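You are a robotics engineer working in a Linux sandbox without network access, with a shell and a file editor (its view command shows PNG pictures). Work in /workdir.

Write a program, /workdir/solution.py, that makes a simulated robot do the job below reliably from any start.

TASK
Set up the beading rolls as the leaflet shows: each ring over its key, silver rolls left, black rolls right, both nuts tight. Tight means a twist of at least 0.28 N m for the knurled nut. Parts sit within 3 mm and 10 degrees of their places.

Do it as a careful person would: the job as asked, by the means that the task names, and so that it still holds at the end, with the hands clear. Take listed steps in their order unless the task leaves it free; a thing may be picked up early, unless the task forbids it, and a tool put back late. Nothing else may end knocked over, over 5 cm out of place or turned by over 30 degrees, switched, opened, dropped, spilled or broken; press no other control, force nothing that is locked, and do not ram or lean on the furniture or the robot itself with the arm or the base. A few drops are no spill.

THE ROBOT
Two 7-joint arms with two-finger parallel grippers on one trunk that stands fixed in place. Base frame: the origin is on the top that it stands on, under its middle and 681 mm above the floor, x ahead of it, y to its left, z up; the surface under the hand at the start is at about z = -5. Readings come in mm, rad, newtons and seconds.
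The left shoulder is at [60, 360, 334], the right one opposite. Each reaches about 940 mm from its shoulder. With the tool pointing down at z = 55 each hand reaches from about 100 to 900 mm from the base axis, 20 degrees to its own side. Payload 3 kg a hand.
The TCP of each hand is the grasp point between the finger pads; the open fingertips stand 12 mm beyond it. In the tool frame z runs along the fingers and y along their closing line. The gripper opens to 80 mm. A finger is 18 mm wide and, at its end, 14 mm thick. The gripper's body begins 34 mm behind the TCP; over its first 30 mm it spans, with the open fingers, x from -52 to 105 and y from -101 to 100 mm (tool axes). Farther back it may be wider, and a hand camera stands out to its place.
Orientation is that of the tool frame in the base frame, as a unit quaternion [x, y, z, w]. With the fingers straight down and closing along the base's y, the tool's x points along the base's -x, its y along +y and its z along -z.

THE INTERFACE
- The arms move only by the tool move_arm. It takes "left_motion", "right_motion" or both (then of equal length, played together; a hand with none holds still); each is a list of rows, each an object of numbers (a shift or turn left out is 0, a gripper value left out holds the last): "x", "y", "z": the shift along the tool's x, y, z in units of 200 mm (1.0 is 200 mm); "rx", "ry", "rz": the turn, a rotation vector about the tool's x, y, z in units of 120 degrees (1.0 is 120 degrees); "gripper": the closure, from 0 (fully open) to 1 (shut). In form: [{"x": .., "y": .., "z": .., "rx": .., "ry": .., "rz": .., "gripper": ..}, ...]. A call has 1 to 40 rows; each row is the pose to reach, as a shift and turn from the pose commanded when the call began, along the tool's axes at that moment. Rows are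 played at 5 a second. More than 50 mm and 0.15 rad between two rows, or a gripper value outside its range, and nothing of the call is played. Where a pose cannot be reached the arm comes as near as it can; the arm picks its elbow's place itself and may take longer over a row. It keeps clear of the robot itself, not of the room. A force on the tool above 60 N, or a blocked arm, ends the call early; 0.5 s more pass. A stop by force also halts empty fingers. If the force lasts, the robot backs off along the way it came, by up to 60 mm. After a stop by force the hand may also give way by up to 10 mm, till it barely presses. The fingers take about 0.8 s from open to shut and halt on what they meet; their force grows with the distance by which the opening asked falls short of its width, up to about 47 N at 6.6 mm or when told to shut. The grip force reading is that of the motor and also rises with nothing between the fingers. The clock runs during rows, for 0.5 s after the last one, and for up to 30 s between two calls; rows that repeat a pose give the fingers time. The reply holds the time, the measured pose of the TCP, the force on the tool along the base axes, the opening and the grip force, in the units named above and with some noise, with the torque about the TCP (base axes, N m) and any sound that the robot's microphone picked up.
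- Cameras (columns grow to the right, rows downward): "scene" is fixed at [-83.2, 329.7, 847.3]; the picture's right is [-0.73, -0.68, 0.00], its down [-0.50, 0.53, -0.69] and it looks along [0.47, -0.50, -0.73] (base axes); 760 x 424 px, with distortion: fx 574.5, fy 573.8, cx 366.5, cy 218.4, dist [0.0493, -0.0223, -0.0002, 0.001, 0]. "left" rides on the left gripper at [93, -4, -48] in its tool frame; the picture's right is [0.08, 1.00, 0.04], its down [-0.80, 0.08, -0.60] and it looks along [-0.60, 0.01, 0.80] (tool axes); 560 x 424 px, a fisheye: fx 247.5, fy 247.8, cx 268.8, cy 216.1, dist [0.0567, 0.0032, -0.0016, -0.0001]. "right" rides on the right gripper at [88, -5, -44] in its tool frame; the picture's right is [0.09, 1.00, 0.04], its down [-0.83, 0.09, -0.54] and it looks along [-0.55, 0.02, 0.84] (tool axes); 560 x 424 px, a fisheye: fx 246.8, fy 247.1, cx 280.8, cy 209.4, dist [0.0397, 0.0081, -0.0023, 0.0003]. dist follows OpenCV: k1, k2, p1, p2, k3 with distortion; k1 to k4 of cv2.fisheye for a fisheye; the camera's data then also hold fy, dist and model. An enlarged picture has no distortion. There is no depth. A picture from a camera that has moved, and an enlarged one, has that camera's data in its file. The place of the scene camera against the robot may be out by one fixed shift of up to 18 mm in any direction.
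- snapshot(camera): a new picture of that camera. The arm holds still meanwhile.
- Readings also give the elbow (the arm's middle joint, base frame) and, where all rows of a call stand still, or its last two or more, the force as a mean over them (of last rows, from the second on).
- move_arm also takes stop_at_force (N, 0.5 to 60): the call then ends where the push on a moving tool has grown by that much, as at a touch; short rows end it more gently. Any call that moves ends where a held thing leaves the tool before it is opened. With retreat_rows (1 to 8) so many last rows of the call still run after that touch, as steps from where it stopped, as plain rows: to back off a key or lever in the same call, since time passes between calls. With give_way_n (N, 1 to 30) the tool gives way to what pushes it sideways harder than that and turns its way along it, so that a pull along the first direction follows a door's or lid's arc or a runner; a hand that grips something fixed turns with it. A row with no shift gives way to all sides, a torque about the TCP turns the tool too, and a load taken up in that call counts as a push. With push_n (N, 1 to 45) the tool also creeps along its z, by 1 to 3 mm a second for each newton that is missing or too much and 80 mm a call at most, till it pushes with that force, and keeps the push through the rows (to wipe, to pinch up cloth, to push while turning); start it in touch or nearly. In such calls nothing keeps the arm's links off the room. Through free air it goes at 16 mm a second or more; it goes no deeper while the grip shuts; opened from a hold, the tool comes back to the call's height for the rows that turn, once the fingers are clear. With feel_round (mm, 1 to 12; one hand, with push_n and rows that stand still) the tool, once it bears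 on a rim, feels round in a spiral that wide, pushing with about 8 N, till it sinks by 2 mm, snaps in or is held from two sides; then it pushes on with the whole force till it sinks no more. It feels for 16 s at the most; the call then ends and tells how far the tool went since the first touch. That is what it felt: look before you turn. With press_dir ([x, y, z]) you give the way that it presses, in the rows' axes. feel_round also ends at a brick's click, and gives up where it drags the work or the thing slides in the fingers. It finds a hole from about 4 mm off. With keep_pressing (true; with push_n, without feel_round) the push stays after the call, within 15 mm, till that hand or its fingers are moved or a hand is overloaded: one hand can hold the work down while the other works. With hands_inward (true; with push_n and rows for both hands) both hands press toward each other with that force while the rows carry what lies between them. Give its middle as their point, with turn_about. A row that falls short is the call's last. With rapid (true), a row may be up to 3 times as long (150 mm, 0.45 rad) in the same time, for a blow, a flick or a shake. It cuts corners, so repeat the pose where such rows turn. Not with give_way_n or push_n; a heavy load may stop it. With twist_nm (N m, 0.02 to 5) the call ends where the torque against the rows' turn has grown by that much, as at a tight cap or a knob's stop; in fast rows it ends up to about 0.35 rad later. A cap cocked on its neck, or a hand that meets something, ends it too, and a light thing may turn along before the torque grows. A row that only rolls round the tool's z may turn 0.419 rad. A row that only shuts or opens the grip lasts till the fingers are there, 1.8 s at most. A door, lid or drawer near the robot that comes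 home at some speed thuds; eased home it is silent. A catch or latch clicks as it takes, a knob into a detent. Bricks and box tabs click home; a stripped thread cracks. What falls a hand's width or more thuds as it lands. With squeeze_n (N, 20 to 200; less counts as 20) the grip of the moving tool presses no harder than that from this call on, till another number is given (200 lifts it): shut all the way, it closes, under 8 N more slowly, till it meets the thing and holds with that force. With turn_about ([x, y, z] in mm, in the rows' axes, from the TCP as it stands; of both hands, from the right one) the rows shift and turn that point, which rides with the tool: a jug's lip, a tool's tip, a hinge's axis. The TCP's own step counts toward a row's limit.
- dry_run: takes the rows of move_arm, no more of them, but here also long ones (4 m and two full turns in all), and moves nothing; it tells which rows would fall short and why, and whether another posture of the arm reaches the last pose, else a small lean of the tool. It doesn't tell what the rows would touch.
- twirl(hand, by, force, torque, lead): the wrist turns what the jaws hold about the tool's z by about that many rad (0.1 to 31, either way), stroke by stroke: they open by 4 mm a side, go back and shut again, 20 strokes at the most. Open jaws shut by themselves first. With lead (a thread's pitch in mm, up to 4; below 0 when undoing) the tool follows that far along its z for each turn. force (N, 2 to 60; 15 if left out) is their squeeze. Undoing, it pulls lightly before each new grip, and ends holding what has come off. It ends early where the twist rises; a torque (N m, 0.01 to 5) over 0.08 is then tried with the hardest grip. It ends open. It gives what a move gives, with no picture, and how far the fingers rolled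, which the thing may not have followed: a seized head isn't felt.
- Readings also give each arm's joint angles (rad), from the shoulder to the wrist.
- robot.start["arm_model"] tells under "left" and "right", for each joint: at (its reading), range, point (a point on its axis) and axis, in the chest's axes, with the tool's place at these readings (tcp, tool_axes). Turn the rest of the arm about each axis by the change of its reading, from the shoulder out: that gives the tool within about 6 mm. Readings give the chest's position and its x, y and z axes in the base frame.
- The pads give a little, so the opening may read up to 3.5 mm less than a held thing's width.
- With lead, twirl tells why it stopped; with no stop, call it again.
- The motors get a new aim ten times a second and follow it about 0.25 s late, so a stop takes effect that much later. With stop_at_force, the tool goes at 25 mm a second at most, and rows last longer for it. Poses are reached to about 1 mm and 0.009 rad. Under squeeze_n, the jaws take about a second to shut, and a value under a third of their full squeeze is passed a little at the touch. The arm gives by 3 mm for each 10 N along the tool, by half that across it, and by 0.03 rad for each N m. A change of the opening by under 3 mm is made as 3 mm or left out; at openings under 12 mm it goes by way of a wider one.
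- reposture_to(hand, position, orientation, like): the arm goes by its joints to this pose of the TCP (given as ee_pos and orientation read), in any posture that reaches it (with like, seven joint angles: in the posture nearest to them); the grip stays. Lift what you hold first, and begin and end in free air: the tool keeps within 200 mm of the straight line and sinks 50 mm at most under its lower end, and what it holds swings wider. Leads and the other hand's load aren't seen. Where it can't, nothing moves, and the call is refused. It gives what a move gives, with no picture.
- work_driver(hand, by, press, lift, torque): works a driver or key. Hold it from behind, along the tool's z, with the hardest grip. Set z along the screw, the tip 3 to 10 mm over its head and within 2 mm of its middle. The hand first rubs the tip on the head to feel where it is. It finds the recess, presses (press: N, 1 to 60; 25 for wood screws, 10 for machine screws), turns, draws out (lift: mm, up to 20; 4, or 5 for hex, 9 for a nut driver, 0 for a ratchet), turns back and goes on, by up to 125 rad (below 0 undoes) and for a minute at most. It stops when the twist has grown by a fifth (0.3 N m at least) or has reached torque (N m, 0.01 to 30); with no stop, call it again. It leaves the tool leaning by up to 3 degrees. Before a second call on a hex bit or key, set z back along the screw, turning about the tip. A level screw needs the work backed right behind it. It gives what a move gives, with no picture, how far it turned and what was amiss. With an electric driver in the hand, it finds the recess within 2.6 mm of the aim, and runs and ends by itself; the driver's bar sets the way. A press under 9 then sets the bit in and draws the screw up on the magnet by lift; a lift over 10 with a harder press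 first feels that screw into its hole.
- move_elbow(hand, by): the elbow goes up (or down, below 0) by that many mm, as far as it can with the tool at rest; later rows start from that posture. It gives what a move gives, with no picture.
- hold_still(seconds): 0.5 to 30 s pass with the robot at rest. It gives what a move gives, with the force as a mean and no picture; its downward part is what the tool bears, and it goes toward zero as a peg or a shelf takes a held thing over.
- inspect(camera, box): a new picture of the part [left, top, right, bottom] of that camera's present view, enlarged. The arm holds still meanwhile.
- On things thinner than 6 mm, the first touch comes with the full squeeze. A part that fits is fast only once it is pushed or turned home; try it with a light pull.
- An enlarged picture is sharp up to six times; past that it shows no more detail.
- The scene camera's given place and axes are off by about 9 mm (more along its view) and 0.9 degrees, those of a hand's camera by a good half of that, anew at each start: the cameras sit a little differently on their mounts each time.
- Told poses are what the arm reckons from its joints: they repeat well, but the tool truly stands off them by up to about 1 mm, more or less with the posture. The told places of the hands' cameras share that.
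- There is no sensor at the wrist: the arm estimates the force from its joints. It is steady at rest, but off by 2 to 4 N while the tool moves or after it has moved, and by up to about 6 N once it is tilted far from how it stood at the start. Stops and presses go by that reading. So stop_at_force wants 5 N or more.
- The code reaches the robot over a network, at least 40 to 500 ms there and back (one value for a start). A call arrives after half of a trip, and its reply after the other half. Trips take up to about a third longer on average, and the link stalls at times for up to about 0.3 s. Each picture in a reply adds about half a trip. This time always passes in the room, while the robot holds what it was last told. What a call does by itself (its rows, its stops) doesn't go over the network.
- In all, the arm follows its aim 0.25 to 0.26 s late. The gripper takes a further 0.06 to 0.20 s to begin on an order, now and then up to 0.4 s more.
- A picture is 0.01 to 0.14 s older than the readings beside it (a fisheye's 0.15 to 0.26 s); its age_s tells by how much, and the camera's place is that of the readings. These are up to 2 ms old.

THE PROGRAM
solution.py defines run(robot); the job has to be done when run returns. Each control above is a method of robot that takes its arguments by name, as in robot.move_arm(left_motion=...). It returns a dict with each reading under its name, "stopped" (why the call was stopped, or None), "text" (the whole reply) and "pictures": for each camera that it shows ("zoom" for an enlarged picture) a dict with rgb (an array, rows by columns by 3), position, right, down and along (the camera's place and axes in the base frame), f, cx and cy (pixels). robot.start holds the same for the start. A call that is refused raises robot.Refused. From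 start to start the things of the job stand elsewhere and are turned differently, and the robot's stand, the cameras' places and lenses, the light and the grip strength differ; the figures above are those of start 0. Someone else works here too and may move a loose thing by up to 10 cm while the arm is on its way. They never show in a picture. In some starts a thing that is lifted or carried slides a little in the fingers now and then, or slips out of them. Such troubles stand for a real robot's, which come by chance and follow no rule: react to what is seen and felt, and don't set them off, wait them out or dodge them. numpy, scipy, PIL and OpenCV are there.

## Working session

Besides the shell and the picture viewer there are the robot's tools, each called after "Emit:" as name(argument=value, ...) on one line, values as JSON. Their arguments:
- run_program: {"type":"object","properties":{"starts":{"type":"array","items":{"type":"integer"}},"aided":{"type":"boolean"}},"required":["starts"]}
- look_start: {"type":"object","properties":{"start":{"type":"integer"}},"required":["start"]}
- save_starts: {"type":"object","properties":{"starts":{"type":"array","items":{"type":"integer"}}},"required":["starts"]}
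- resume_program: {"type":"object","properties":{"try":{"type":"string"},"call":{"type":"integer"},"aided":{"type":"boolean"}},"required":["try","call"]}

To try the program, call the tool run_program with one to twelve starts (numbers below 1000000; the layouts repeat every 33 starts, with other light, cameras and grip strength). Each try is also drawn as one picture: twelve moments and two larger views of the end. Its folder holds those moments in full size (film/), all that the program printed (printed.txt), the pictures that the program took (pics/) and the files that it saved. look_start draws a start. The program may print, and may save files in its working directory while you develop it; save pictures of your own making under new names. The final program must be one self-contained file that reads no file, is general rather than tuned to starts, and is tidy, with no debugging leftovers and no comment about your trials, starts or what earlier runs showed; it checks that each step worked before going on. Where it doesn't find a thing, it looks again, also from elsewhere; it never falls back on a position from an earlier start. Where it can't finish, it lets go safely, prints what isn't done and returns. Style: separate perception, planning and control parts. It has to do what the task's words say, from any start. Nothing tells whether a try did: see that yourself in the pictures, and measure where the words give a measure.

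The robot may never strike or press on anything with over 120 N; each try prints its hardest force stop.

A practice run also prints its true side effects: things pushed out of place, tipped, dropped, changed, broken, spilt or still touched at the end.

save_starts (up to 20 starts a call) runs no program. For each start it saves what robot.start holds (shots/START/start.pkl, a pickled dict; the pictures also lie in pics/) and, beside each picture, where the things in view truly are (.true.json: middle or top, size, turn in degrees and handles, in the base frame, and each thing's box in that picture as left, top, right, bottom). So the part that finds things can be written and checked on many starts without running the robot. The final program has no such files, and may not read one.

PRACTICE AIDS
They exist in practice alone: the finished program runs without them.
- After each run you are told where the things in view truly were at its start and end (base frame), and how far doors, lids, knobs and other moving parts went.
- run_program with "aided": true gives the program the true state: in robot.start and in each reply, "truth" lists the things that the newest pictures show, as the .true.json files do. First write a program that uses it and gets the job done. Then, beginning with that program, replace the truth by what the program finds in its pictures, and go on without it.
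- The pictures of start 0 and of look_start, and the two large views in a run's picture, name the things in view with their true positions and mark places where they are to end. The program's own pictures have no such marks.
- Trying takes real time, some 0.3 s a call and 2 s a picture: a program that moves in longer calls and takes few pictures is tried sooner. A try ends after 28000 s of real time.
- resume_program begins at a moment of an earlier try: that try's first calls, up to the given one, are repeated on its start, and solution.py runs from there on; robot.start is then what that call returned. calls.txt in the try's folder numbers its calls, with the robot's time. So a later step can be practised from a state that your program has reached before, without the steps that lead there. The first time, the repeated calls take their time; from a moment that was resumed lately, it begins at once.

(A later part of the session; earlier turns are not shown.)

```bash
cd /workdir && ls && wc -l src/*.py && grep "NOTE" runs/024_start10/log.txt | cut -c1-160 | head -30
```

```text
dev
exp
pics
runs
shots
solution.py
src
start0
view
    43 src/00_head.py
   180 src/10_geometry.py
    35 src/12_solid.py
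    91 src/20_camera.py
   203 src/22_image.py
   182 src/24_fixture.py
   270 src/26_parts.py
    90 src/28_closeup.py
   122 src/30_room.py
   172 src/40_planner.py
   146 src/42_router.py
   268 src/44_grips.py
   132 src/50_control.py
   104 src/54_mover.py
    60 src/56_nuts.py
   128 src/60_scout.py
   221 src/64_fitter.py
    93 src/70_job.py
    51 src/95_dev.py
  2591 total
[16 t519] NOTE felt [ 0.81  1.53 -4.21] [ 1.1 -0.9 -2.3]
[36 t551] NOTE felt [-0.13  1.1   0.19] [ 2.1 -0.9  1.3]
[79 t637] NOTE felt [ -1.11   0.54 -21.83] [ 3.6  0.6 -1.4]
```

```bash
cd /workdir && cat src/70_job.py src/64_fitter.py
```

```text
# ======================================================================================
# The job: the leaflet's steps
# ======================================================================================

class Job:
    ATTEMPTS = 12

    def __init__(self, robot):
        self.rig = Rig(robot)
        self.room = Room([arm.shoulder for arm in self.rig.arms.values()])
        planner = Planner(self.rig.arms, self.room, self.rig.joints)
        self.mover = Mover(self.rig, planner)
        self.grips = GripPlanner(planner)
        self.scout = Scout(self.mover, self.room)
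        self.fitter = None
        self.open_seats = []

    def prepare(self):
        views = self.scout.survey()
        self.fitter = Fitter(self.mover, self.grips, self.scout.fixture)
        self.open_seats = leaflet_seats(self.scout.fixture)
        self.scout.take_stock(views, self.wanted)
        after_survey(self, views) #dev

    def take_part(self, seat):
        """Gets a part for a seat into a hand, with a grip that fits it unless it is much easier to move it first."""
        if not self.scout.likeliest(seat.kind, self.wanted):
            self.scout.search_bench(self.wanted, self.fitter.last_seen)
        parts = self.scout.likeliest(seat.kind, self.wanted)
        options = [(plans[0].cost, part, plans, True) for part in parts if (plans := self.grips.direct(part, seat))]
        if min((option[0] for option in options), default=np.inf) > EASY + 1:
            extra = EASY + self.grips.least_fitting_cost(seat)
            options += [(plans[0].cost + extra + 100 * part.set_down, part, plans, False)
                        for part in parts if (plans := self.grips.fetch(part))]
        if not options:
            raise Hopeless("no hand can take it")
        self.fitter.pick(*min(options, key=lambda option: option[0])[1:])

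    @property
    def wanted(self):
        return [seat.kind for seat in self.open_seats]

    def fill(self, seat):
        reason = ""
        for _ in range(self.ATTEMPTS):
            try:
                if not self.fitter.hold:
                    self.take_part(seat)
                if self.fitter.hold.for_seat:
                    return self.fitter.fit(seat)
                self.fitter.set_down(seat)
            except Lost as trouble:
                log('TROUBLE', repr(trouble)) #dev
                reason = str(trouble)
                self.fitter.note_hold(None)
                self.scout.search_round(self.wanted, self.fitter.last_seen)
            except Trouble as trouble:
                log('TROUBLE', repr(trouble)) #dev
                reason = str(trouble)
        raise Hopeless(reason)

    def assemble(self):
        while self.open_seats:
            seat = self.open_seats[0]
            checkpoint(self) #dev
            self.fill(seat)
            self.room.mounted.append(Part(seat.kind, seat.pose))
            self.open_seats.pop(0)

    def withdraw(self):
        """Lays down what is still held, and lifts both hands clear."""
        with suppress(Trouble):
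            if self.fitter.hold:
                self.fitter.set_down(self.open_seats[0])
        with suppress(Trouble):
            if self.fitter.hold:
                self.fitter.lay_down()
        for hand in HANDS:
            with suppress(Trouble):
                self.mover.rise(hand)


def run(robot):
    job = Job(robot)
    try:
        job.prepare()
        job.assemble()
        print("The roll set is assembled.")
    except (Hopeless, Trouble) as trouble:
        print("Not done:", ", ".join(seat.name for seat in job.open_seats), "-", trouble)
    job.withdraw()


# ======================================================================================
# The job: handling the parts
# ======================================================================================

@dataclass
class Hold:
    """A part in a hand; the grip is the tool's pose in the part's frame."""
    hand: str
    kind: Kind
    grip: Pose
    for_seat: bool
    sags: bool = False


class Fitter:
    """Picks parts up, sets them down and puts them in their seats, and checks each of these."""

    def __init__(self, mover, grips, fixture):
        self.mover, self.rig, self.grips, self.room, self.fixture = mover, mover.rig, grips, grips.room, fixture
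        self.hold = None
        self.last_seen = fixture.pose.p

    def close_up(self, hand, kind, pose, margin=16):
        view = self.rig.look(hand, pose.p - kind.height / 3 * UP, max(kind.radius, kind.half_length) + margin)
        return CloseUp(view, pose.p)

    def note_hold(self, hold):
        if self.hold:
            self.last_seen = self.rig.pose(self.hold.hand).p
        self.hold = hold
        self.mover.loads = {hand: np.zeros((0, 4)) for hand in HANDS}
        if hold:
            self.mover.loads[hold.hand] = part_balls(hold.kind, hold.grip.inverse())

    def measure(self, hand, part):
        """Corrects the kind and the pose of a loose part from close by; forgets the part if it is not there."""
        close, bench_z = self.close_up(hand, part.kind, part.pose), self.room.bench_z
        kinds = [kind.sized(self.fixture) for kind in KINDS if kind.family == part.kind.family]
        fits = [close.standing(kind, Pose((*part.pose.p[:2], bench_z + kind.height), part.pose.R), 7) for kind in kinds]
        found = max(fits, key=lambda fit: fit.quality)
        kind = min(kinds, key=lambda k: abs(bench_z + k.height - found.pose.p[2]))
        log('measure', kind.name, found.pose.p - part.pose.p, 'dz', found.pose.p[2] - bench_z - kind.height, 'dyaw', wrap(found.pose.yaw - part.pose.yaw) / DEG, 'q', found.quality) #dev
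        if found.quality < 1.25 * CLEAR_FIT or abs(bench_z + kind.height - found.pose.p[2]) > 3:
            self.room.loose.remove(part)
            self.room.mistaken.append(part)
            raise Lost("it is not where it was seen")
        part.kind, part.pose, part.measured = kind, found.pose, True

    def grasp(self, hand, width, tool, slack=2.0):
        """Goes down to a tool pose and shuts the fingers; goes back up unless they hold a thing of that width."""
        rig, hover, opening = self.rig, self.rig.aim[hand], self.rig.opening(hand)
        rig.move(hand, tool.raised(min(40, hover.p[2] - tool.p[2])), tool, step=5, stop_at_force=12)
        if rig.is_at(hand, tool, 4.5):
            excess = rig.set_opening(hand, 0) - width
            log('grasp', excess) #dev
            if -5 < excess < slack:
                return True
            rig.set_opening(hand, opening)
        rig.move(hand, rig.aim[hand].raised(30), hover)
        return False

    def pick(self, part, plans, for_seat):
        """Lifts a part. It is left standing if it turns out to be another kind, or not to stand as thought."""
        self.last_seen, kind, thought = part.pose.p, part.kind, part.pose
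        plan = self.mover.approach(plans)
        self.rig.set_opening(plan.hand, plan.opening)
        self.measure(plan.hand, part)
        if part.kind != kind or thought.gap(part.pose)[1] > 12 * DEG:
            raise Trouble("it does not stand as it seemed")
        grip = thought.inverse() @ plan.tool
        tool, turn = part.pose @ grip, skew(kind, grip)
        self.room.loose.remove(part)
        if not self.grasp(plan.hand, 2 * kind.radius, tool, 2 + 12 * abs(grip.R[2, 1]) + 45 * abs(turn)):
            raise Lost("the fingers did not get it")
        self.note_hold(Hold(plan.hand, kind, Pose(grip.p, rot_z(-turn) @ grip.R), for_seat))
        self.rig.move(plan.hand, tool.raised(HOVER), step=15)
        if kind.is_bar and abs(grip.p[0]) > 5:
            self.check_grip()

    def let_go(self, rise):
        hand = self.hold.hand
        self.rig.set_opening(hand, release_opening(self.hold.kind) + max(self.rig.opening(hand) - 2 * self.hold.kind.radius, 0))
        self.note_hold(None)
        self.rig.move(hand, self.rig.aim[hand].raised(rise), step=15)

    def check_grip(self, close=None):
        """Measures how the part sits in the fingers. A bar that sags is noted as it will be once it is propped up."""
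        hold = self.hold
        close = close or self.close_up(hold.hand, hold.kind, self.rig.aim[hold.hand] @ hold.grip.inverse())
        if self.rig.opening(hold.hand) < 2 * hold.kind.radius - 8:
            raise Slipped("the part is no longer in the fingers")
        part = close.held(hold.kind, hold.grip)
        d = hold.grip @ close.view.tool.inverse() @ part.pose; log('held', close.view.tool.local(part.pose.p) - hold.grip.inverse().p, hold.grip.R.T @ to_rotvec(d.R) / DEG, 'q', part.quality) #dev
        if part.quality > CLEAR_FIT and unit(part.pose.local(close.view.pose.p))[2] > 0.2:
            grip = part.pose.inverse() @ close.view.tool
            hold.sags |= hold.kind.is_bar and abs(grip.p[0]) > 15 and grip.gap(hold.grip)[1] > 3 * DEG
            hold.grip = Pose(grip.p, hold.grip.R) if hold.sags else grip
            self.mover.loads[hold.hand] = part_balls(hold.kind, grip.inverse())

    def set_down(self, seat):
        """Stands the held part on the bench, where a hand can take it on to its seat."""
        hold = self.hold
        plan = self.mover.approach(self.grips.staging(hold.hand, hold.kind, hold.grip, seat))
        pose, hover = plan.tool @ hold.grip.inverse(), self.rig.aim[hold.hand]
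        self.check_grip()
        tool = pose @ hold.grip
        self.rig.move(hold.hand, tool.raised(40), tool.raised(-0.3), step=5, stop_at_force=12)
        if self.rig.pose(hold.hand).p[2] > tool.p[2] + 4:
            self.rig.move(hold.hand, hover)
            self.room.fixed.append(Part(hold.kind, pose).solid)
            raise Trouble("something stands where it was to be set down")
        self.let_go(HOVER)
        self.room.add(Part(hold.kind, pose, measured=True, set_down=True))

    def lay_down(self):
        """Lowers the held part where it is till it bears on something, and lets go."""
        hand, tool = self.hold.hand, self.rig.aim[self.hold.hand]
        self.rig.move(hand, tool.raised(self.room.bench_z + FINGERTIP - tool.p[2]), stop_at_force=8)
        self.let_go(HOVER)

    def line_up(self, seat):
        """Carries the held part over its seat. Returns the seat as it shows from there, turned as the part will be."""
        hold = self.hold
        plans = shortlist(self.grips.fittings(hold.hand, seat, [hold.grip]))
        hold.for_seat = bool(plans)
        plan = self.mover.approach(plans)
        seat = replace(seat, pose=Pose(seat.pose.p, plan.tool.R @ hold.grip.R.T))
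        close = self.close_up(hold.hand, hold.kind, seat.hover.raised(-15), 28)
        self.check_grip(close)
        if seat.kind.keyway:
            return seat
        radius = self.fixture.scale * (Fixture.PIN_TIP_RADIUS if seat.kind.name == GUIDE.name else Fixture.TIP_RADIUS)
        tips = [seat.above_tips(0).apply((end * seat.kind.half_span, 0, -seat.kind.height)) for end in (1, -1)]
        nearer = min(tips, key=lambda tip: np.linalg.norm(tip - close.view.pose.p))
        return replace(seat, pose=seat.pose.shifted(close.tip_shift(nearer, radius)))

    def prop_up(self, seat):
        """Rests the sagging rim guide with its middle on the nearer pin, and slides it level over the other one."""
        hold, span = self.hold, seat.kind.half_span
        outward = seat.pose.R @ unit(hold.grip.p * [1, 0, 0])

        def tools(*places):
            return [seat.above_tips(gap).shifted(offset * outward) @ hold.grip for offset, gap in places]

        self.rig.move(hold.hand, *tools((span + 3, 55), (span + 3, -1.5)), step=5, stop_at_force=10)
        self.check_grip()
        self.rig.move(hold.hand, *tools((span / 2, -1.2), (0, -0.8)), step=3, stop_at_force=10)

    def slide_on(self, seat):
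        """Leads a ring or a bar down over its shafts or pins, and lets go of it."""
        rig, hold = self.rig, self.hold
        if hold.sags:
            self.prop_up(seat)
        else:
            rig.move(hold.hand, seat.above_tips(20) @ hold.grip, seat.above_tips(4) @ hold.grip, step=10)
        for pose, force in ((seat.above_tips(-6), 10), (seat.release(hold.grip), 20)):
            tool = pose @ hold.grip
            rig.move(hold.hand, tool, step=4, stop_at_force=force)
            log('slide', rig.pose(hold.hand).p - tool.p, rig.force(hold.hand)) #dev
            if rig.pose(hold.hand).p[2] > tool.p[2] + 2.5:
                rig.feel_round(hold.hand)
                log('NOTE felt', rig.pose(hold.hand).p - tool.p, rig.force(hold.hand)) #dev
                seat = replace(seat, pose=seat.pose.shifted((rig.pose(hold.hand).p - tool.p) * [1, 1, 0]))
            if rig.pose(hold.hand).p[2] > tool.p[2] + 2.5:
                rig.move(hold.hand, seat.hover @ hold.grip, step=10)
                raise Trouble("it does not slide on")
        self.let_go(seat.hover.p[2] - seat.release(hold.grip).p[2])

    def screw_on(self, seat):
        """Sets a nut on its thread and turns it till it is tight; takes it off again if it does not get tight."""
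        rig, hold = self.rig, self.hold
        rig.move(hold.hand, seat.above_tips(20) @ hold.grip, seat.above_tips(3) @ hold.grip, step=10)
        rig.move(hold.hand, seat.above_tips(-8) @ hold.grip, step=1, stop_at_force=6)
        log('nut on tip', rig.pose(hold.hand).p - (seat.pose @ hold.grip).p, rig.force(hold.hand), rig.joints(hold.hand)) #dev
        self.note_hold(None)
        tight = NutDriver(rig, self.mover.planner, hold, seat, self.fixture.thread_pitch).tighten()
        rig.set_opening(hold.hand, release_opening(hold.kind))
        rig.move(hold.hand, rig.aim[hold.hand].raised(seat.hover.p[2] - seat.pose.p[2]), step=15)
        return tight

    def shows_seated(self, hand, seat):
        part = self.close_up(hand, seat.kind, seat.pose).seated(seat.kind, seat.pose)
        log('SEATED', seat.name, part.pose.p - seat.pose.p, 'q', part.quality) #dev
        return part.quality > 1.1 * CLEAR_FIT and abs(part.pose.p[2] - seat.pose.p[2]) < 3

    def take_back(self, hold, seat):
        """Feels for a part that has stuck on the way to its seat and lifts it off; tells whether there was one."""
        rig, hand, hover = self.rig, hold.hand, self.rig.aim[hold.hand]
        is_nut = seat.kind.name == NUT.name
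        level = seat.release(hold.grip).raised(4 if is_nut else -3 * bool(seat.kind.keyway)) @ hold.grip
        log('NOTE take back') #dev
        rig.set_opening(hand, release_opening(hold.kind))
        if not self.grasp(hand, 2 * hold.kind.radius, hover.raised(level.p[2] - hover.p[2])):
            return False
        if is_nut:
            NutDriver(rig, self.mover.planner, hold, seat, self.fixture.thread_pitch).undo()
        self.note_hold(hold)
        rig.move(hand, rig.aim[hand].raised(hover.p[2] - rig.aim[hand].p[2]), step=5, stop_at_force=30)
        return True

    def fit(self, seat):
        """Puts the held part in its seat. One that was let go on its shaft and is not felt above its seat is home."""
        hold, seat = self.hold, self.line_up(seat)
        is_nut, on_shaft, sound = seat.kind.name == NUT.name, False, True
        try:
            if is_nut:
                sound = self.screw_on(seat)
            else:
                self.slide_on(seat)
                on_shaft = True
        except Slipped:
            self.note_hold(None)
            self.rig.move(hold.hand, seat.hover @ hold.grip, step=10)
        if sound and self.shows_seated(hold.hand, seat):
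            return
        if self.take_back(hold, seat):
            raise Trouble("it did not go home")
        if not on_shaft:
            raise Lost("it fell from its seat")
```

```bash
cd /workdir && cat src/54_mover.py src/56_nuts.py src/60_scout.py src/50_control.py
```

```text
class Mover:
    """Takes the arms through the room, one at a time, while the other waits high up."""

    def __init__(self, rig, planner):
        self.rig = rig
        self.planner = planner
        self.router = Router(planner)
        self.loads = {hand: np.zeros((0, 4)) for hand in HANDS}

    def balls(self, hand):
        return np.concatenate([HAND_BALLS, finger_balls(self.rig.opening(hand)), self.loads[hand]])

    def follow(self, hand, way):
        """Moves along a way, more slowly with a load; tells whether the tool got to its end."""
        step = 25.0 if len(self.loads[hand]) else 35.0
        poses = way.poses(step)
        for first in range(0, len(poses), 36):
            piece = poses[first:first + 36]
            stopped = self.rig.move(hand, *piece, step=49, turn=0.149)
            if stopped or not self.rig.is_at(hand, piece[-1]):
                log('WAY FAILED', hand, stopped, self.rig.pose(hand).gap(piece[-1])) #dev
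                return False
        log('way', hand, len(poses), way.corners[:, :3].round().astype(int).tolist(), 'off', np.abs(self.rig.joints(hand) - way.posture).max(), self.rig.joints(hand)) #dev
        return True

    def follow_any(self, hand, ways, then=()):
        """Moves along the first of the ways that the robot finds within its reach, as well as the poses `then`."""
        way = next((way for way in ways if way and self.rig.reaches(hand, way.poses(35) + list(then))), None)
        return way is not None and self.follow(hand, way)

    def rise(self, hand):
        rig = self.rig
        for _ in range(8):
            if rig.pose(hand).p[2] > ALOFT:
                return
            state = hand, rig.joints(hand), rig.aim[hand], self.balls(hand)
            if not self.follow_any(hand, self.router.ways_up(*state)):
                log('NOTE step clear') #dev
                rig.move(hand, self.router.step_clear(hand, rig.joints(hand), rig.aim[hand], state[-1]), stop_at_force=12)
        if rig.pose(hand).p[2] < ALOFT:
            raise Blocked(f"the {hand} arm found no way up")

    def change_posture(self, hand, goal):
        """Goes by the joints to a posture aloft."""
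        self.rise(hand)
        for attempt in range(4):
            route = self.router.route_aloft(hand, self.rig.joints(hand), goal, self.balls(hand), attempt > 1)
            if route and all(self.rig.hop(hand, q) for q in route) and np.abs(self.rig.joints(hand) - goal).max() < 0.25:
                log('hop', hand, len(route), np.abs(self.rig.joints(hand) - goal).max(), goal) #dev
                return
        raise Blocked(f"the {hand} arm cannot change its posture")

    def park(self, hand):
        if np.abs(self.rig.joints(hand) - PARKED).max() > 0.25:
            self.change_posture(hand, PARKED)
        self.planner.note_resting(hand)

    def travel(self, hand, posture, then=()):
        """Takes the tool to where it is in a posture, in that or another one from which the moves `then` can follow."""
        rig, router, balls = self.rig, self.router, self.balls(hand)
        self.park(other_hand(hand))
        goal = rig.arms[hand].pose(posture)
        if goal.p[2] > ALOFT:
            return self.change_posture(hand, posture)
        planned = self.planner.posture_cost(hand, posture[None], [(pose.p, pose.R) for pose in then])[0]
        limit = planned + (5.0 if len(self.loads[hand]) else 1.0)
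        if self.follow_any(hand, router.ways_to(hand, rig.joints(hand), rig.aim[hand], goal, balls, then, limit), then):
            return None
        for back in itertools.islice(router.ways_up(hand, posture, goal, balls), 2):
            self.change_posture(hand, back.posture)
            down = router.best_way(hand, rig.joints(hand), back.corners[None, ::-1], balls, then, gap=6)
            others = router.ways_to(hand, rig.joints(hand), rig.aim[hand], goal, balls, then)
            if self.follow_any(hand, itertools.chain([down], others), then):
                return None
        if self.follow_any(hand, router.ways_to(hand, rig.joints(hand), rig.aim[hand], goal, balls, then), then):
            return None
        raise Blocked(f"the {hand} arm found no way")

    def approach(self, plans):
        """Goes to the start of the first of these approaches that an arm can get to, and returns it."""
        for plan in plans:
            hover = self.rig.arms[plan.hand].pose(plan.posture)
            try:
                log('approach', plan.hand, plan.tool.p, 'cost', plan.cost, plan.posture) #dev
                self.travel(plan.hand, plan.posture, [hover.toward(plan.tool, 0.5), plan.tool])
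                return plan
            except Blocked:
                log('BLOCKED', _tb.format_exc().splitlines()[-1]) #dev
                self.planner.barred[plan.hand].append(plan.posture)
        raise Blocked("no arm gets there")

    def look_from(self, eyes, target, radius, hands=HANDS, yaws=None):
        """A view of what lies round a target from one of these places; None if no arm gets there."""
        options = [(cost, hand, q) for hand in hands for cost, q in self.planner.look_postures(
            hand, self.rig.cameras[hand].mount, np.array(eyes, float), target, self.balls(hand), yaws)[:2]]
        for _, hand, q in sorted(options, key=lambda option: option[0]):
            try:
                self.travel(hand, q)
                return self.rig.look(hand, target, radius)
            except Blocked:
                continue
        return None


class NutDriver:
    """Turns a nut that a hand holds on its thread: by rolling the wrist, or by swinging a leaning hand round it."""

    TIGHT = 0.36  # N m

    def __init__(self, rig, planner, hold, seat, pitch):
        self.rig, self.planner, self.seat, self.pitch = rig, planner, seat, pitch
        self.hand, self.grip = hold.hand, hold.grip
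        self.leans = np.pi - hold.grip.tilt > 5 * DEG

    def tighten(self):
        """Tells whether the nut got tight."""
        return self.swing_down() if self.leans else "torque asked" in self.twirl(1, self.TIGHT)

    def undo(self):
        """Ends with the nut off its thread and in the fingers."""
        if not self.leans:
            self.twirl(-1, 2 * self.TIGHT)
        if self.leans or self.rig.opening(self.hand) > 2 * self.seat.kind.radius + 2:
            self.rig.set_opening(self.hand, release_opening(self.seat.kind))
            raise Hopeless("the nut neither goes home nor comes off")

    def twirl(self, sense, torque):
        """Twirls till the robot stops, and tells why it did."""
        for _ in range(6):
            reply = self.rig.call("twirl", hand=self.hand, by=31 * sense, lead=self.pitch * sense, torque=torque)
            self.rig.aim[self.hand] = self.rig.pose(self.hand)
            log('twirl', self.rig.pose(self.hand).p - (self.seat.pose @ self.grip).p, self.rig.force(self.hand), self.rig.torque(self.hand), self.rig.opening(self.hand)) #dev
            if reply["stopped"]:
                return reply["stopped"]
        return ""

    def swing(self, by, sink=0.0, **options):
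        """Swings the hand round the shaft, sinking as it goes but not below the seat; tells why it stopped, or None."""
        tool = Pose(self.seat.pose.p).inverse() @ self.rig.aim[self.hand]
        sink = min(sink, tool.p[2] - self.grip.p[2])
        arc = [Pose(self.seat.pose.p - share * sink * UP, rot_z(share * by)) @ tool for share in (0.25, 0.5, 0.75, 1)]
        return self.rig.move(self.hand, *arc, **options)

    def swing_down(self):
        """Runs the nut down with a light grip, and where it resists turns it slowly with the hardest one."""
        rig, hand, resists = self.rig, self.hand, False
        for _ in range(90):
            ahead = self.planner.swivel_range(hand, self.seat.pose.p)[0]
            if resists:
                tight = self.swing(max(ahead, -0.6), turn=0.016, twist_nm=self.TIGHT)
            else:
                tight = False
            resists = not resists and self.swing(ahead, -ahead * self.pitch / (2 * np.pi), turn=0.1, twist_nm=0.15)
            log('swing', ahead, bool(resists), bool(tight), rig.pose(hand).p - self.seat.pose.p, rig.force(hand), rig.torque(hand)) #dev
            rig.set_opening(hand, release_opening(self.seat.kind), squeeze_n=200)
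            if tight:
                return True
            self.swing(self.planner.swivel_range(hand, self.seat.pose.p)[1], turn=0.14)
            if rig.set_opening(hand, 0, squeeze_n=200 if resists else 20) < 2 * self.seat.kind.radius - 6:
                break
        rig.set_opening(hand, release_opening(self.seat.kind), squeeze_n=200)
        return False


# ======================================================================================
# The job: looking round
# ======================================================================================

class Scout:
    """Takes the pictures from which the base, the parts and the room are known."""

    EYE_HEIGHT = 550.0
    ROW_STEP = 240.0

    def __init__(self, mover, room):
        self.mover, self.rig, self.room = mover, mover.rig, room
        self.palette = self.fixture = None

    def look_down(self, x, y, hands=HANDS, height=EYE_HEIGHT):
        """A wide view of the bench from over a place, or from as near to it as the walls allow."""
        eye = np.array([x, y, height])
        for normal, offset in self.room.walls:
            eye -= normal * max(eye @ normal + 70 - offset, 0)
        inward = unit(np.array([350, 0, height]) - eye + 1e-3)
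        return self.mover.look_from([eye + step * inward for step in (0, 35, 70, 120)], eye * [1, 1, 0], 0.7 * height, hands)

    def look_over(self, stations, hands):
        return list(filter(None, (self.look_down(x, y, hands) for x, y in stations)))

    def look_at_base(self, plate, hand, swing):
        """Views of the base from all round, with the hand turned many ways."""
        target, views = plate.pose.p + 55 * UP, []
        behind = 140 if hand == "right" else -140
        for bearing, lean, yaw in ((180, 32, 0), (110, 25, -70), (250, 25, 70), (0, 18, behind), (180, 8, 0)):
            eyes = [target + distance * rot_z((bearing + swing + off) * DEG) @ rot_y(share * lean * DEG) @ UP
                    for distance in (270, 330, 400) for share in (1, 0.6) for off in (0, -25, 25)]
            views.append(self.mover.look_from(eyes, target, 125, [hand], (yaw + about(30, 15)) * DEG))
        return list(filter(None, views))

    def map_room(self, views):
        for view in views:
            self.room.carve(view, self.palette)
        self.room.find_walls()
        self.room.update()
        return views

    def sweep(self):
        """Views of the whole bench. They go from near to far, so that the walls are known before a hand is near them."""
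        views = self.look_over([(230, 400), (190, 130)], ["left"]) + self.look_over([(230, -400), (190, -130)], ["right"])
        self.palette = Palette(views)
        self.map_room(views)
        views += self.map_room(self.look_over([(440, -120), (440, -370)], ["right"]))
        end = -370.0
        while self.room.distance_to_walls(np.array([300, end, 0])) > 220 and end > -800:
            end -= self.ROW_STEP
            views += self.map_room(self.look_over([(190, end), (440, end)], ["right"]))
        views += self.map_room(self.look_over([(760, y) for y in np.arange(end, 0, self.ROW_STEP)], ["right"]))
        views += self.map_room(self.look_over([(440, 120), (440, 370)], ["left"]))
        return views + self.map_room(self.look_over([(760, 350), (760, 110)], ["left"]))

    def survey(self):
        """Finds and measures the base, calibrates the cameras on it and maps the room. Returns the views."""
        for hand, side in zip(HANDS, (LEFT, RIGHT)):
            high = self.rig.pose(hand).raised(max(ALOFT + 30 - self.rig.pose(hand).p[2], 30))
            self.rig.move(hand, high.shifted([-20, 0, 0]), Pose((420, side * 330, high.p[2]), high.R), step=40)
            self.mover.planner.note_resting(hand)
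        views = self.sweep()
        plate = find_plate(views, self.palette)
        if plate is None:
            views += self.map_room(self.look_over([(320, y) for y in (-480, -240, 0, 240)], HANDS))
            plate = find_plate(views, self.palette)
        if plate is None:
            raise Hopeless("the base is not to be seen on the bench")
        for swing in (0, 20, -20):
            views += self.look_at_base(plate, "left", swing) + self.look_at_base(plate, "right", swing)
            self.fixture = calibrate(plate, [view for view in views if seen_in(view, plate.pose.p)], self.palette)
            if self.fixture:
                break
        else:
            raise Hopeless("the base cannot be measured")
        self.room.add_fixture(self.fixture)
        self.room.forget_views()
        return views

    def take_stock(self, views, wanted, x_range=(-60, 820), y_range=(-1050, 640)):
        """Adds to the room's loose parts what the views show of the wanted kinds that are not yet known."""
        room, families = self.room, {kind.family for kind in wanted if self.misses(kind, wanted)}
        kinds = [kind.sized(self.fixture) for kind in KINDS if kind.family in families]
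        for part in PartFinder(views, self.palette, self.fixture).find(kinds, x_range, y_range):
            known = (any(other.solid.distance_in_plan(part.pose.p) < 4 for other in room.loose)
                     or any(np.hypot(*(other.pose.p - part.pose.p)[:2]) < 7 for other in room.mistaken))
            log('stock', part.kind.name, part.pose.p, part.pose.yaw / DEG, part.quality, part.info, self.misses(part.kind, wanted) and not known) #dev
            if self.misses(part.kind, wanted) and not known:
                room.add(part)
        self.map_room(views)

    def misses(self, kind, wanted):
        """Whether too few parts of a kind's family are known, or all of them are for certain of another kind."""
        family = [part for part in self.room.loose if part.kind.family == kind.family]
        return (len(family) < sum(k.family == kind.family for k in wanted)
                or kind in wanted and all(part.measured and part.kind != kind for part in family))

    def likeliest(self, kind, wanted):
        """The loose parts that seem to be of a kind; failing that, one of its family that may have been mistaken."""
        if all(part.kind != kind for part in self.room.loose) and not self.misses(kind, wanted):
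            part = next(p for p in self.room.loose if p.kind.family == kind.family and not p.measured)
            part.kind, part.pose = kind, part.pose.raised(kind.height - part.kind.height)
        return [part for part in self.room.loose if part.kind == kind]

    def look_for(self, wanted, stations):
        """Looks from one station after the other till no part of the first wanted kind is missing."""
        for x, y, height in stations:
            view = self.misses(wanted[0], wanted) and self.look_down(x, y, height=height)
            if view:
                self.take_stock([view], wanted, (x - 330, x + 330), (y - 330, y + 330))

    def search_round(self, wanted, near):
        places = near + circle(150, 0, full_turn(4) + 0.8)
        self.look_for(wanted, [(near[0], near[1], 400)] + [(x, y, 450) for x, y, _ in places])

    def search_bench(self, wanted, near):
        """Looks all over the bench; then again from lower down, giving what was ruled out a second chance."""
        for height, spacing in ((self.EYE_HEIGHT, 220), (420, 170)):
            stations = bench_grid((130, 700), (-900, 560), height, spacing).reshape(-1, 3)
            stations = stations[self.room.distance_to_walls(stations) > -60]
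            self.look_for(wanted, sorted(stations, key=lambda station: np.linalg.norm(station - near)))
            if self.likeliest(wanted[0], wanted):
                return
            self.room.mistaken = []
        raise Hopeless("it is not to be seen on the bench")

# ======================================================================================
# Control
# ======================================================================================

class Rig:
    """The robot's controls in terms of poses in the base frame."""

    FULL_OPENING = 80.0

    def __init__(self, robot):
        self.robot = robot
        self.readings = dict(robot.start)
        self.arms = {h: Arm(robot.start["arm_model"][h], robot.start["chest position"]) for h in HANDS}
        self.cameras = {h: HandCamera(robot.start["pictures"][h], self.pose(h)) for h in HANDS}
        self.aim = {h: self.pose(h) for h in HANDS}
        self.at_rest = True

    def pose(self, hand):
        axes = Rotation.from_quat(self.readings[hand + "_orientation"]).as_matrix()
        return Pose(self.readings[hand + "_ee_pos"], axes)

    def joints(self, hand):
        return np.array(self.readings[hand + "_joint angles"], float)

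    def opening(self, hand):
        return float(self.readings[hand + "_gripper_width"])

    def force(self, hand):
        return np.array(self.readings[hand + "_ft_force"], float)

    def torque(self, hand):
        return np.array(self.readings[hand + "_wrist_torque"], float)

    def call(self, control, **arguments):
        try:
            reply = getattr(self.robot, control)(**arguments)
        except self.robot.Refused as refusal:
            raise Blocked(f"the robot refused a move ({refusal})") from refusal
        self.readings.update(reply)
        self.at_rest = control == "hold_still"
        return reply

    def rows(self, hand, poses, step, turn):
        """Rows, as shifts and turns, that lead straight from pose to pose, at most `step` mm and `turn` rad each."""
        rows, last = [], self.aim[hand]
        for pose in poses:
            distance, angle = last.gap(pose)
            count = int(max(distance / step, angle / turn) - 1e-6) + 1
            for k in range(1, count + 1):
                change = self.aim[hand].inverse() @ last.toward(pose, k / count)
                rows.append(np.r_[change.p, to_rotvec(change.R)])
            last = pose
        return np.array(rows)

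    @staticmethod
    def motion(hand, rows):
        values = (rows / np.repeat([200, 120 * DEG], 3)).tolist()
        return {hand + "_motion": [dict(zip(("x", "y", "z", "rx", "ry", "rz"), row)) for row in values]}

    def move(self, hand, *poses, step=25.0, turn=0.12, **options):
        """Moves the tool straight through the poses; tells why it stopped early, or None."""
        rows = self.rows(hand, poses, step, turn)
        while len(rows) > 40:
            step, turn = step * 1.1, turn * 1.1
            rows = self.rows(hand, poses, step, turn)
        reply = self.call("move_arm", **self.motion(hand, rows), **options)
        self.note_aim(hand, poses[-1], reply["stopped"], 10.0 if options else 1.3)
        self.check_hold(reply)
        return reply["stopped"]

    def note_aim(self, hand, meant, stopped, within):
        """Keeps track of the pose that the robot holds as commanded, from which the next rows count."""
        measured = self.pose(hand)
        strayed = stopped or meant.gap(measured)[0] > within
        self.aim[hand] = measured if strayed else meant.toward(measured, 0.3 * (within < 2))

    def feel_round(self, hand):
        """Presses lightly downward and circles till what the hand holds sinks over the rim that it bears on."""
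        down = (-UP @ self.aim[hand].R).tolist()
        reply = self.call("move_arm", **{hand + "_motion": [{"z": 0.0}] * 3}, push_n=8, feel_round=3, press_dir=down)
        self.aim[hand] = self.pose(hand)
        self.check_hold(reply)

    def reaches(self, hand, poses):
        """Whether the robot itself finds that it can move the tool through these poses."""
        rows = self.rows(hand, poses[::-1][::len(poses) // 40 + 1][::-1], np.inf, np.inf)
        for before, turn in zip(rows[:, 3:], rows[1:, 3:]):
            turn[:] = min(turn, turn - 2 * np.pi * unit(turn), key=lambda same: np.linalg.norm(same - before))
        return "fall short" not in self.robot.dry_run(**self.motion(hand, rows))["text"]

    def is_at(self, hand, pose, within=8.0):
        distance, angle = self.pose(hand).gap(pose)
        return distance < within and angle < 0.04

    def hop(self, hand, q):
        """Goes to a posture with the joints moving evenly; tells whether the tool got there."""
        pose = self.arms[hand].pose(q)
        try:
            reply = self.call("reposture_to", hand=hand, position=pose.p.tolist(),
                              orientation=Rotation.from_matrix(pose.R).as_quat().tolist(), like=q.tolist())
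        except Blocked:
            return False
        arrived = not reply["stopped"] and self.is_at(hand, pose)
        self.aim[hand] = self.pose(hand)
        self.check_hold(reply)
        return arrived

    @staticmethod
    def check_hold(reply):
        if "left the tool" in (reply["stopped"] or ""):
            raise Slipped("the part slipped out of the fingers")

    def set_opening(self, hand, opening, **options):
        closure = float(np.clip(1 - opening / self.FULL_OPENING, 0, 1))
        self.call("move_arm", **{hand + "_motion": [{"gripper": closure}] * 2}, **options)
        return self.opening(hand)

    def rest(self, seconds=0.5):
        self.call("hold_still", seconds=seconds)

    def look(self, hand, point, radius):
        """An enlarged picture of what lies within `radius` of a point."""
        if not self.at_rest:
            self.rest()
        camera = self.cameras[hand]
        seen = (self.pose(hand) @ camera.mount).local(point)
        half = np.clip(camera.lens.focal[0] * np.arctan(radius / np.linalg.norm(seen)), 30, 165)
        middle = np.clip(camera.lens.pixels(seen), half, camera.lens.size - half)
        box = np.r_[middle - half, middle + half].round().astype(int).tolist()
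        return View(self.robot.inspect(camera=hand, box=box)["pictures"]["zoom"], camera, self.opening(hand))
```

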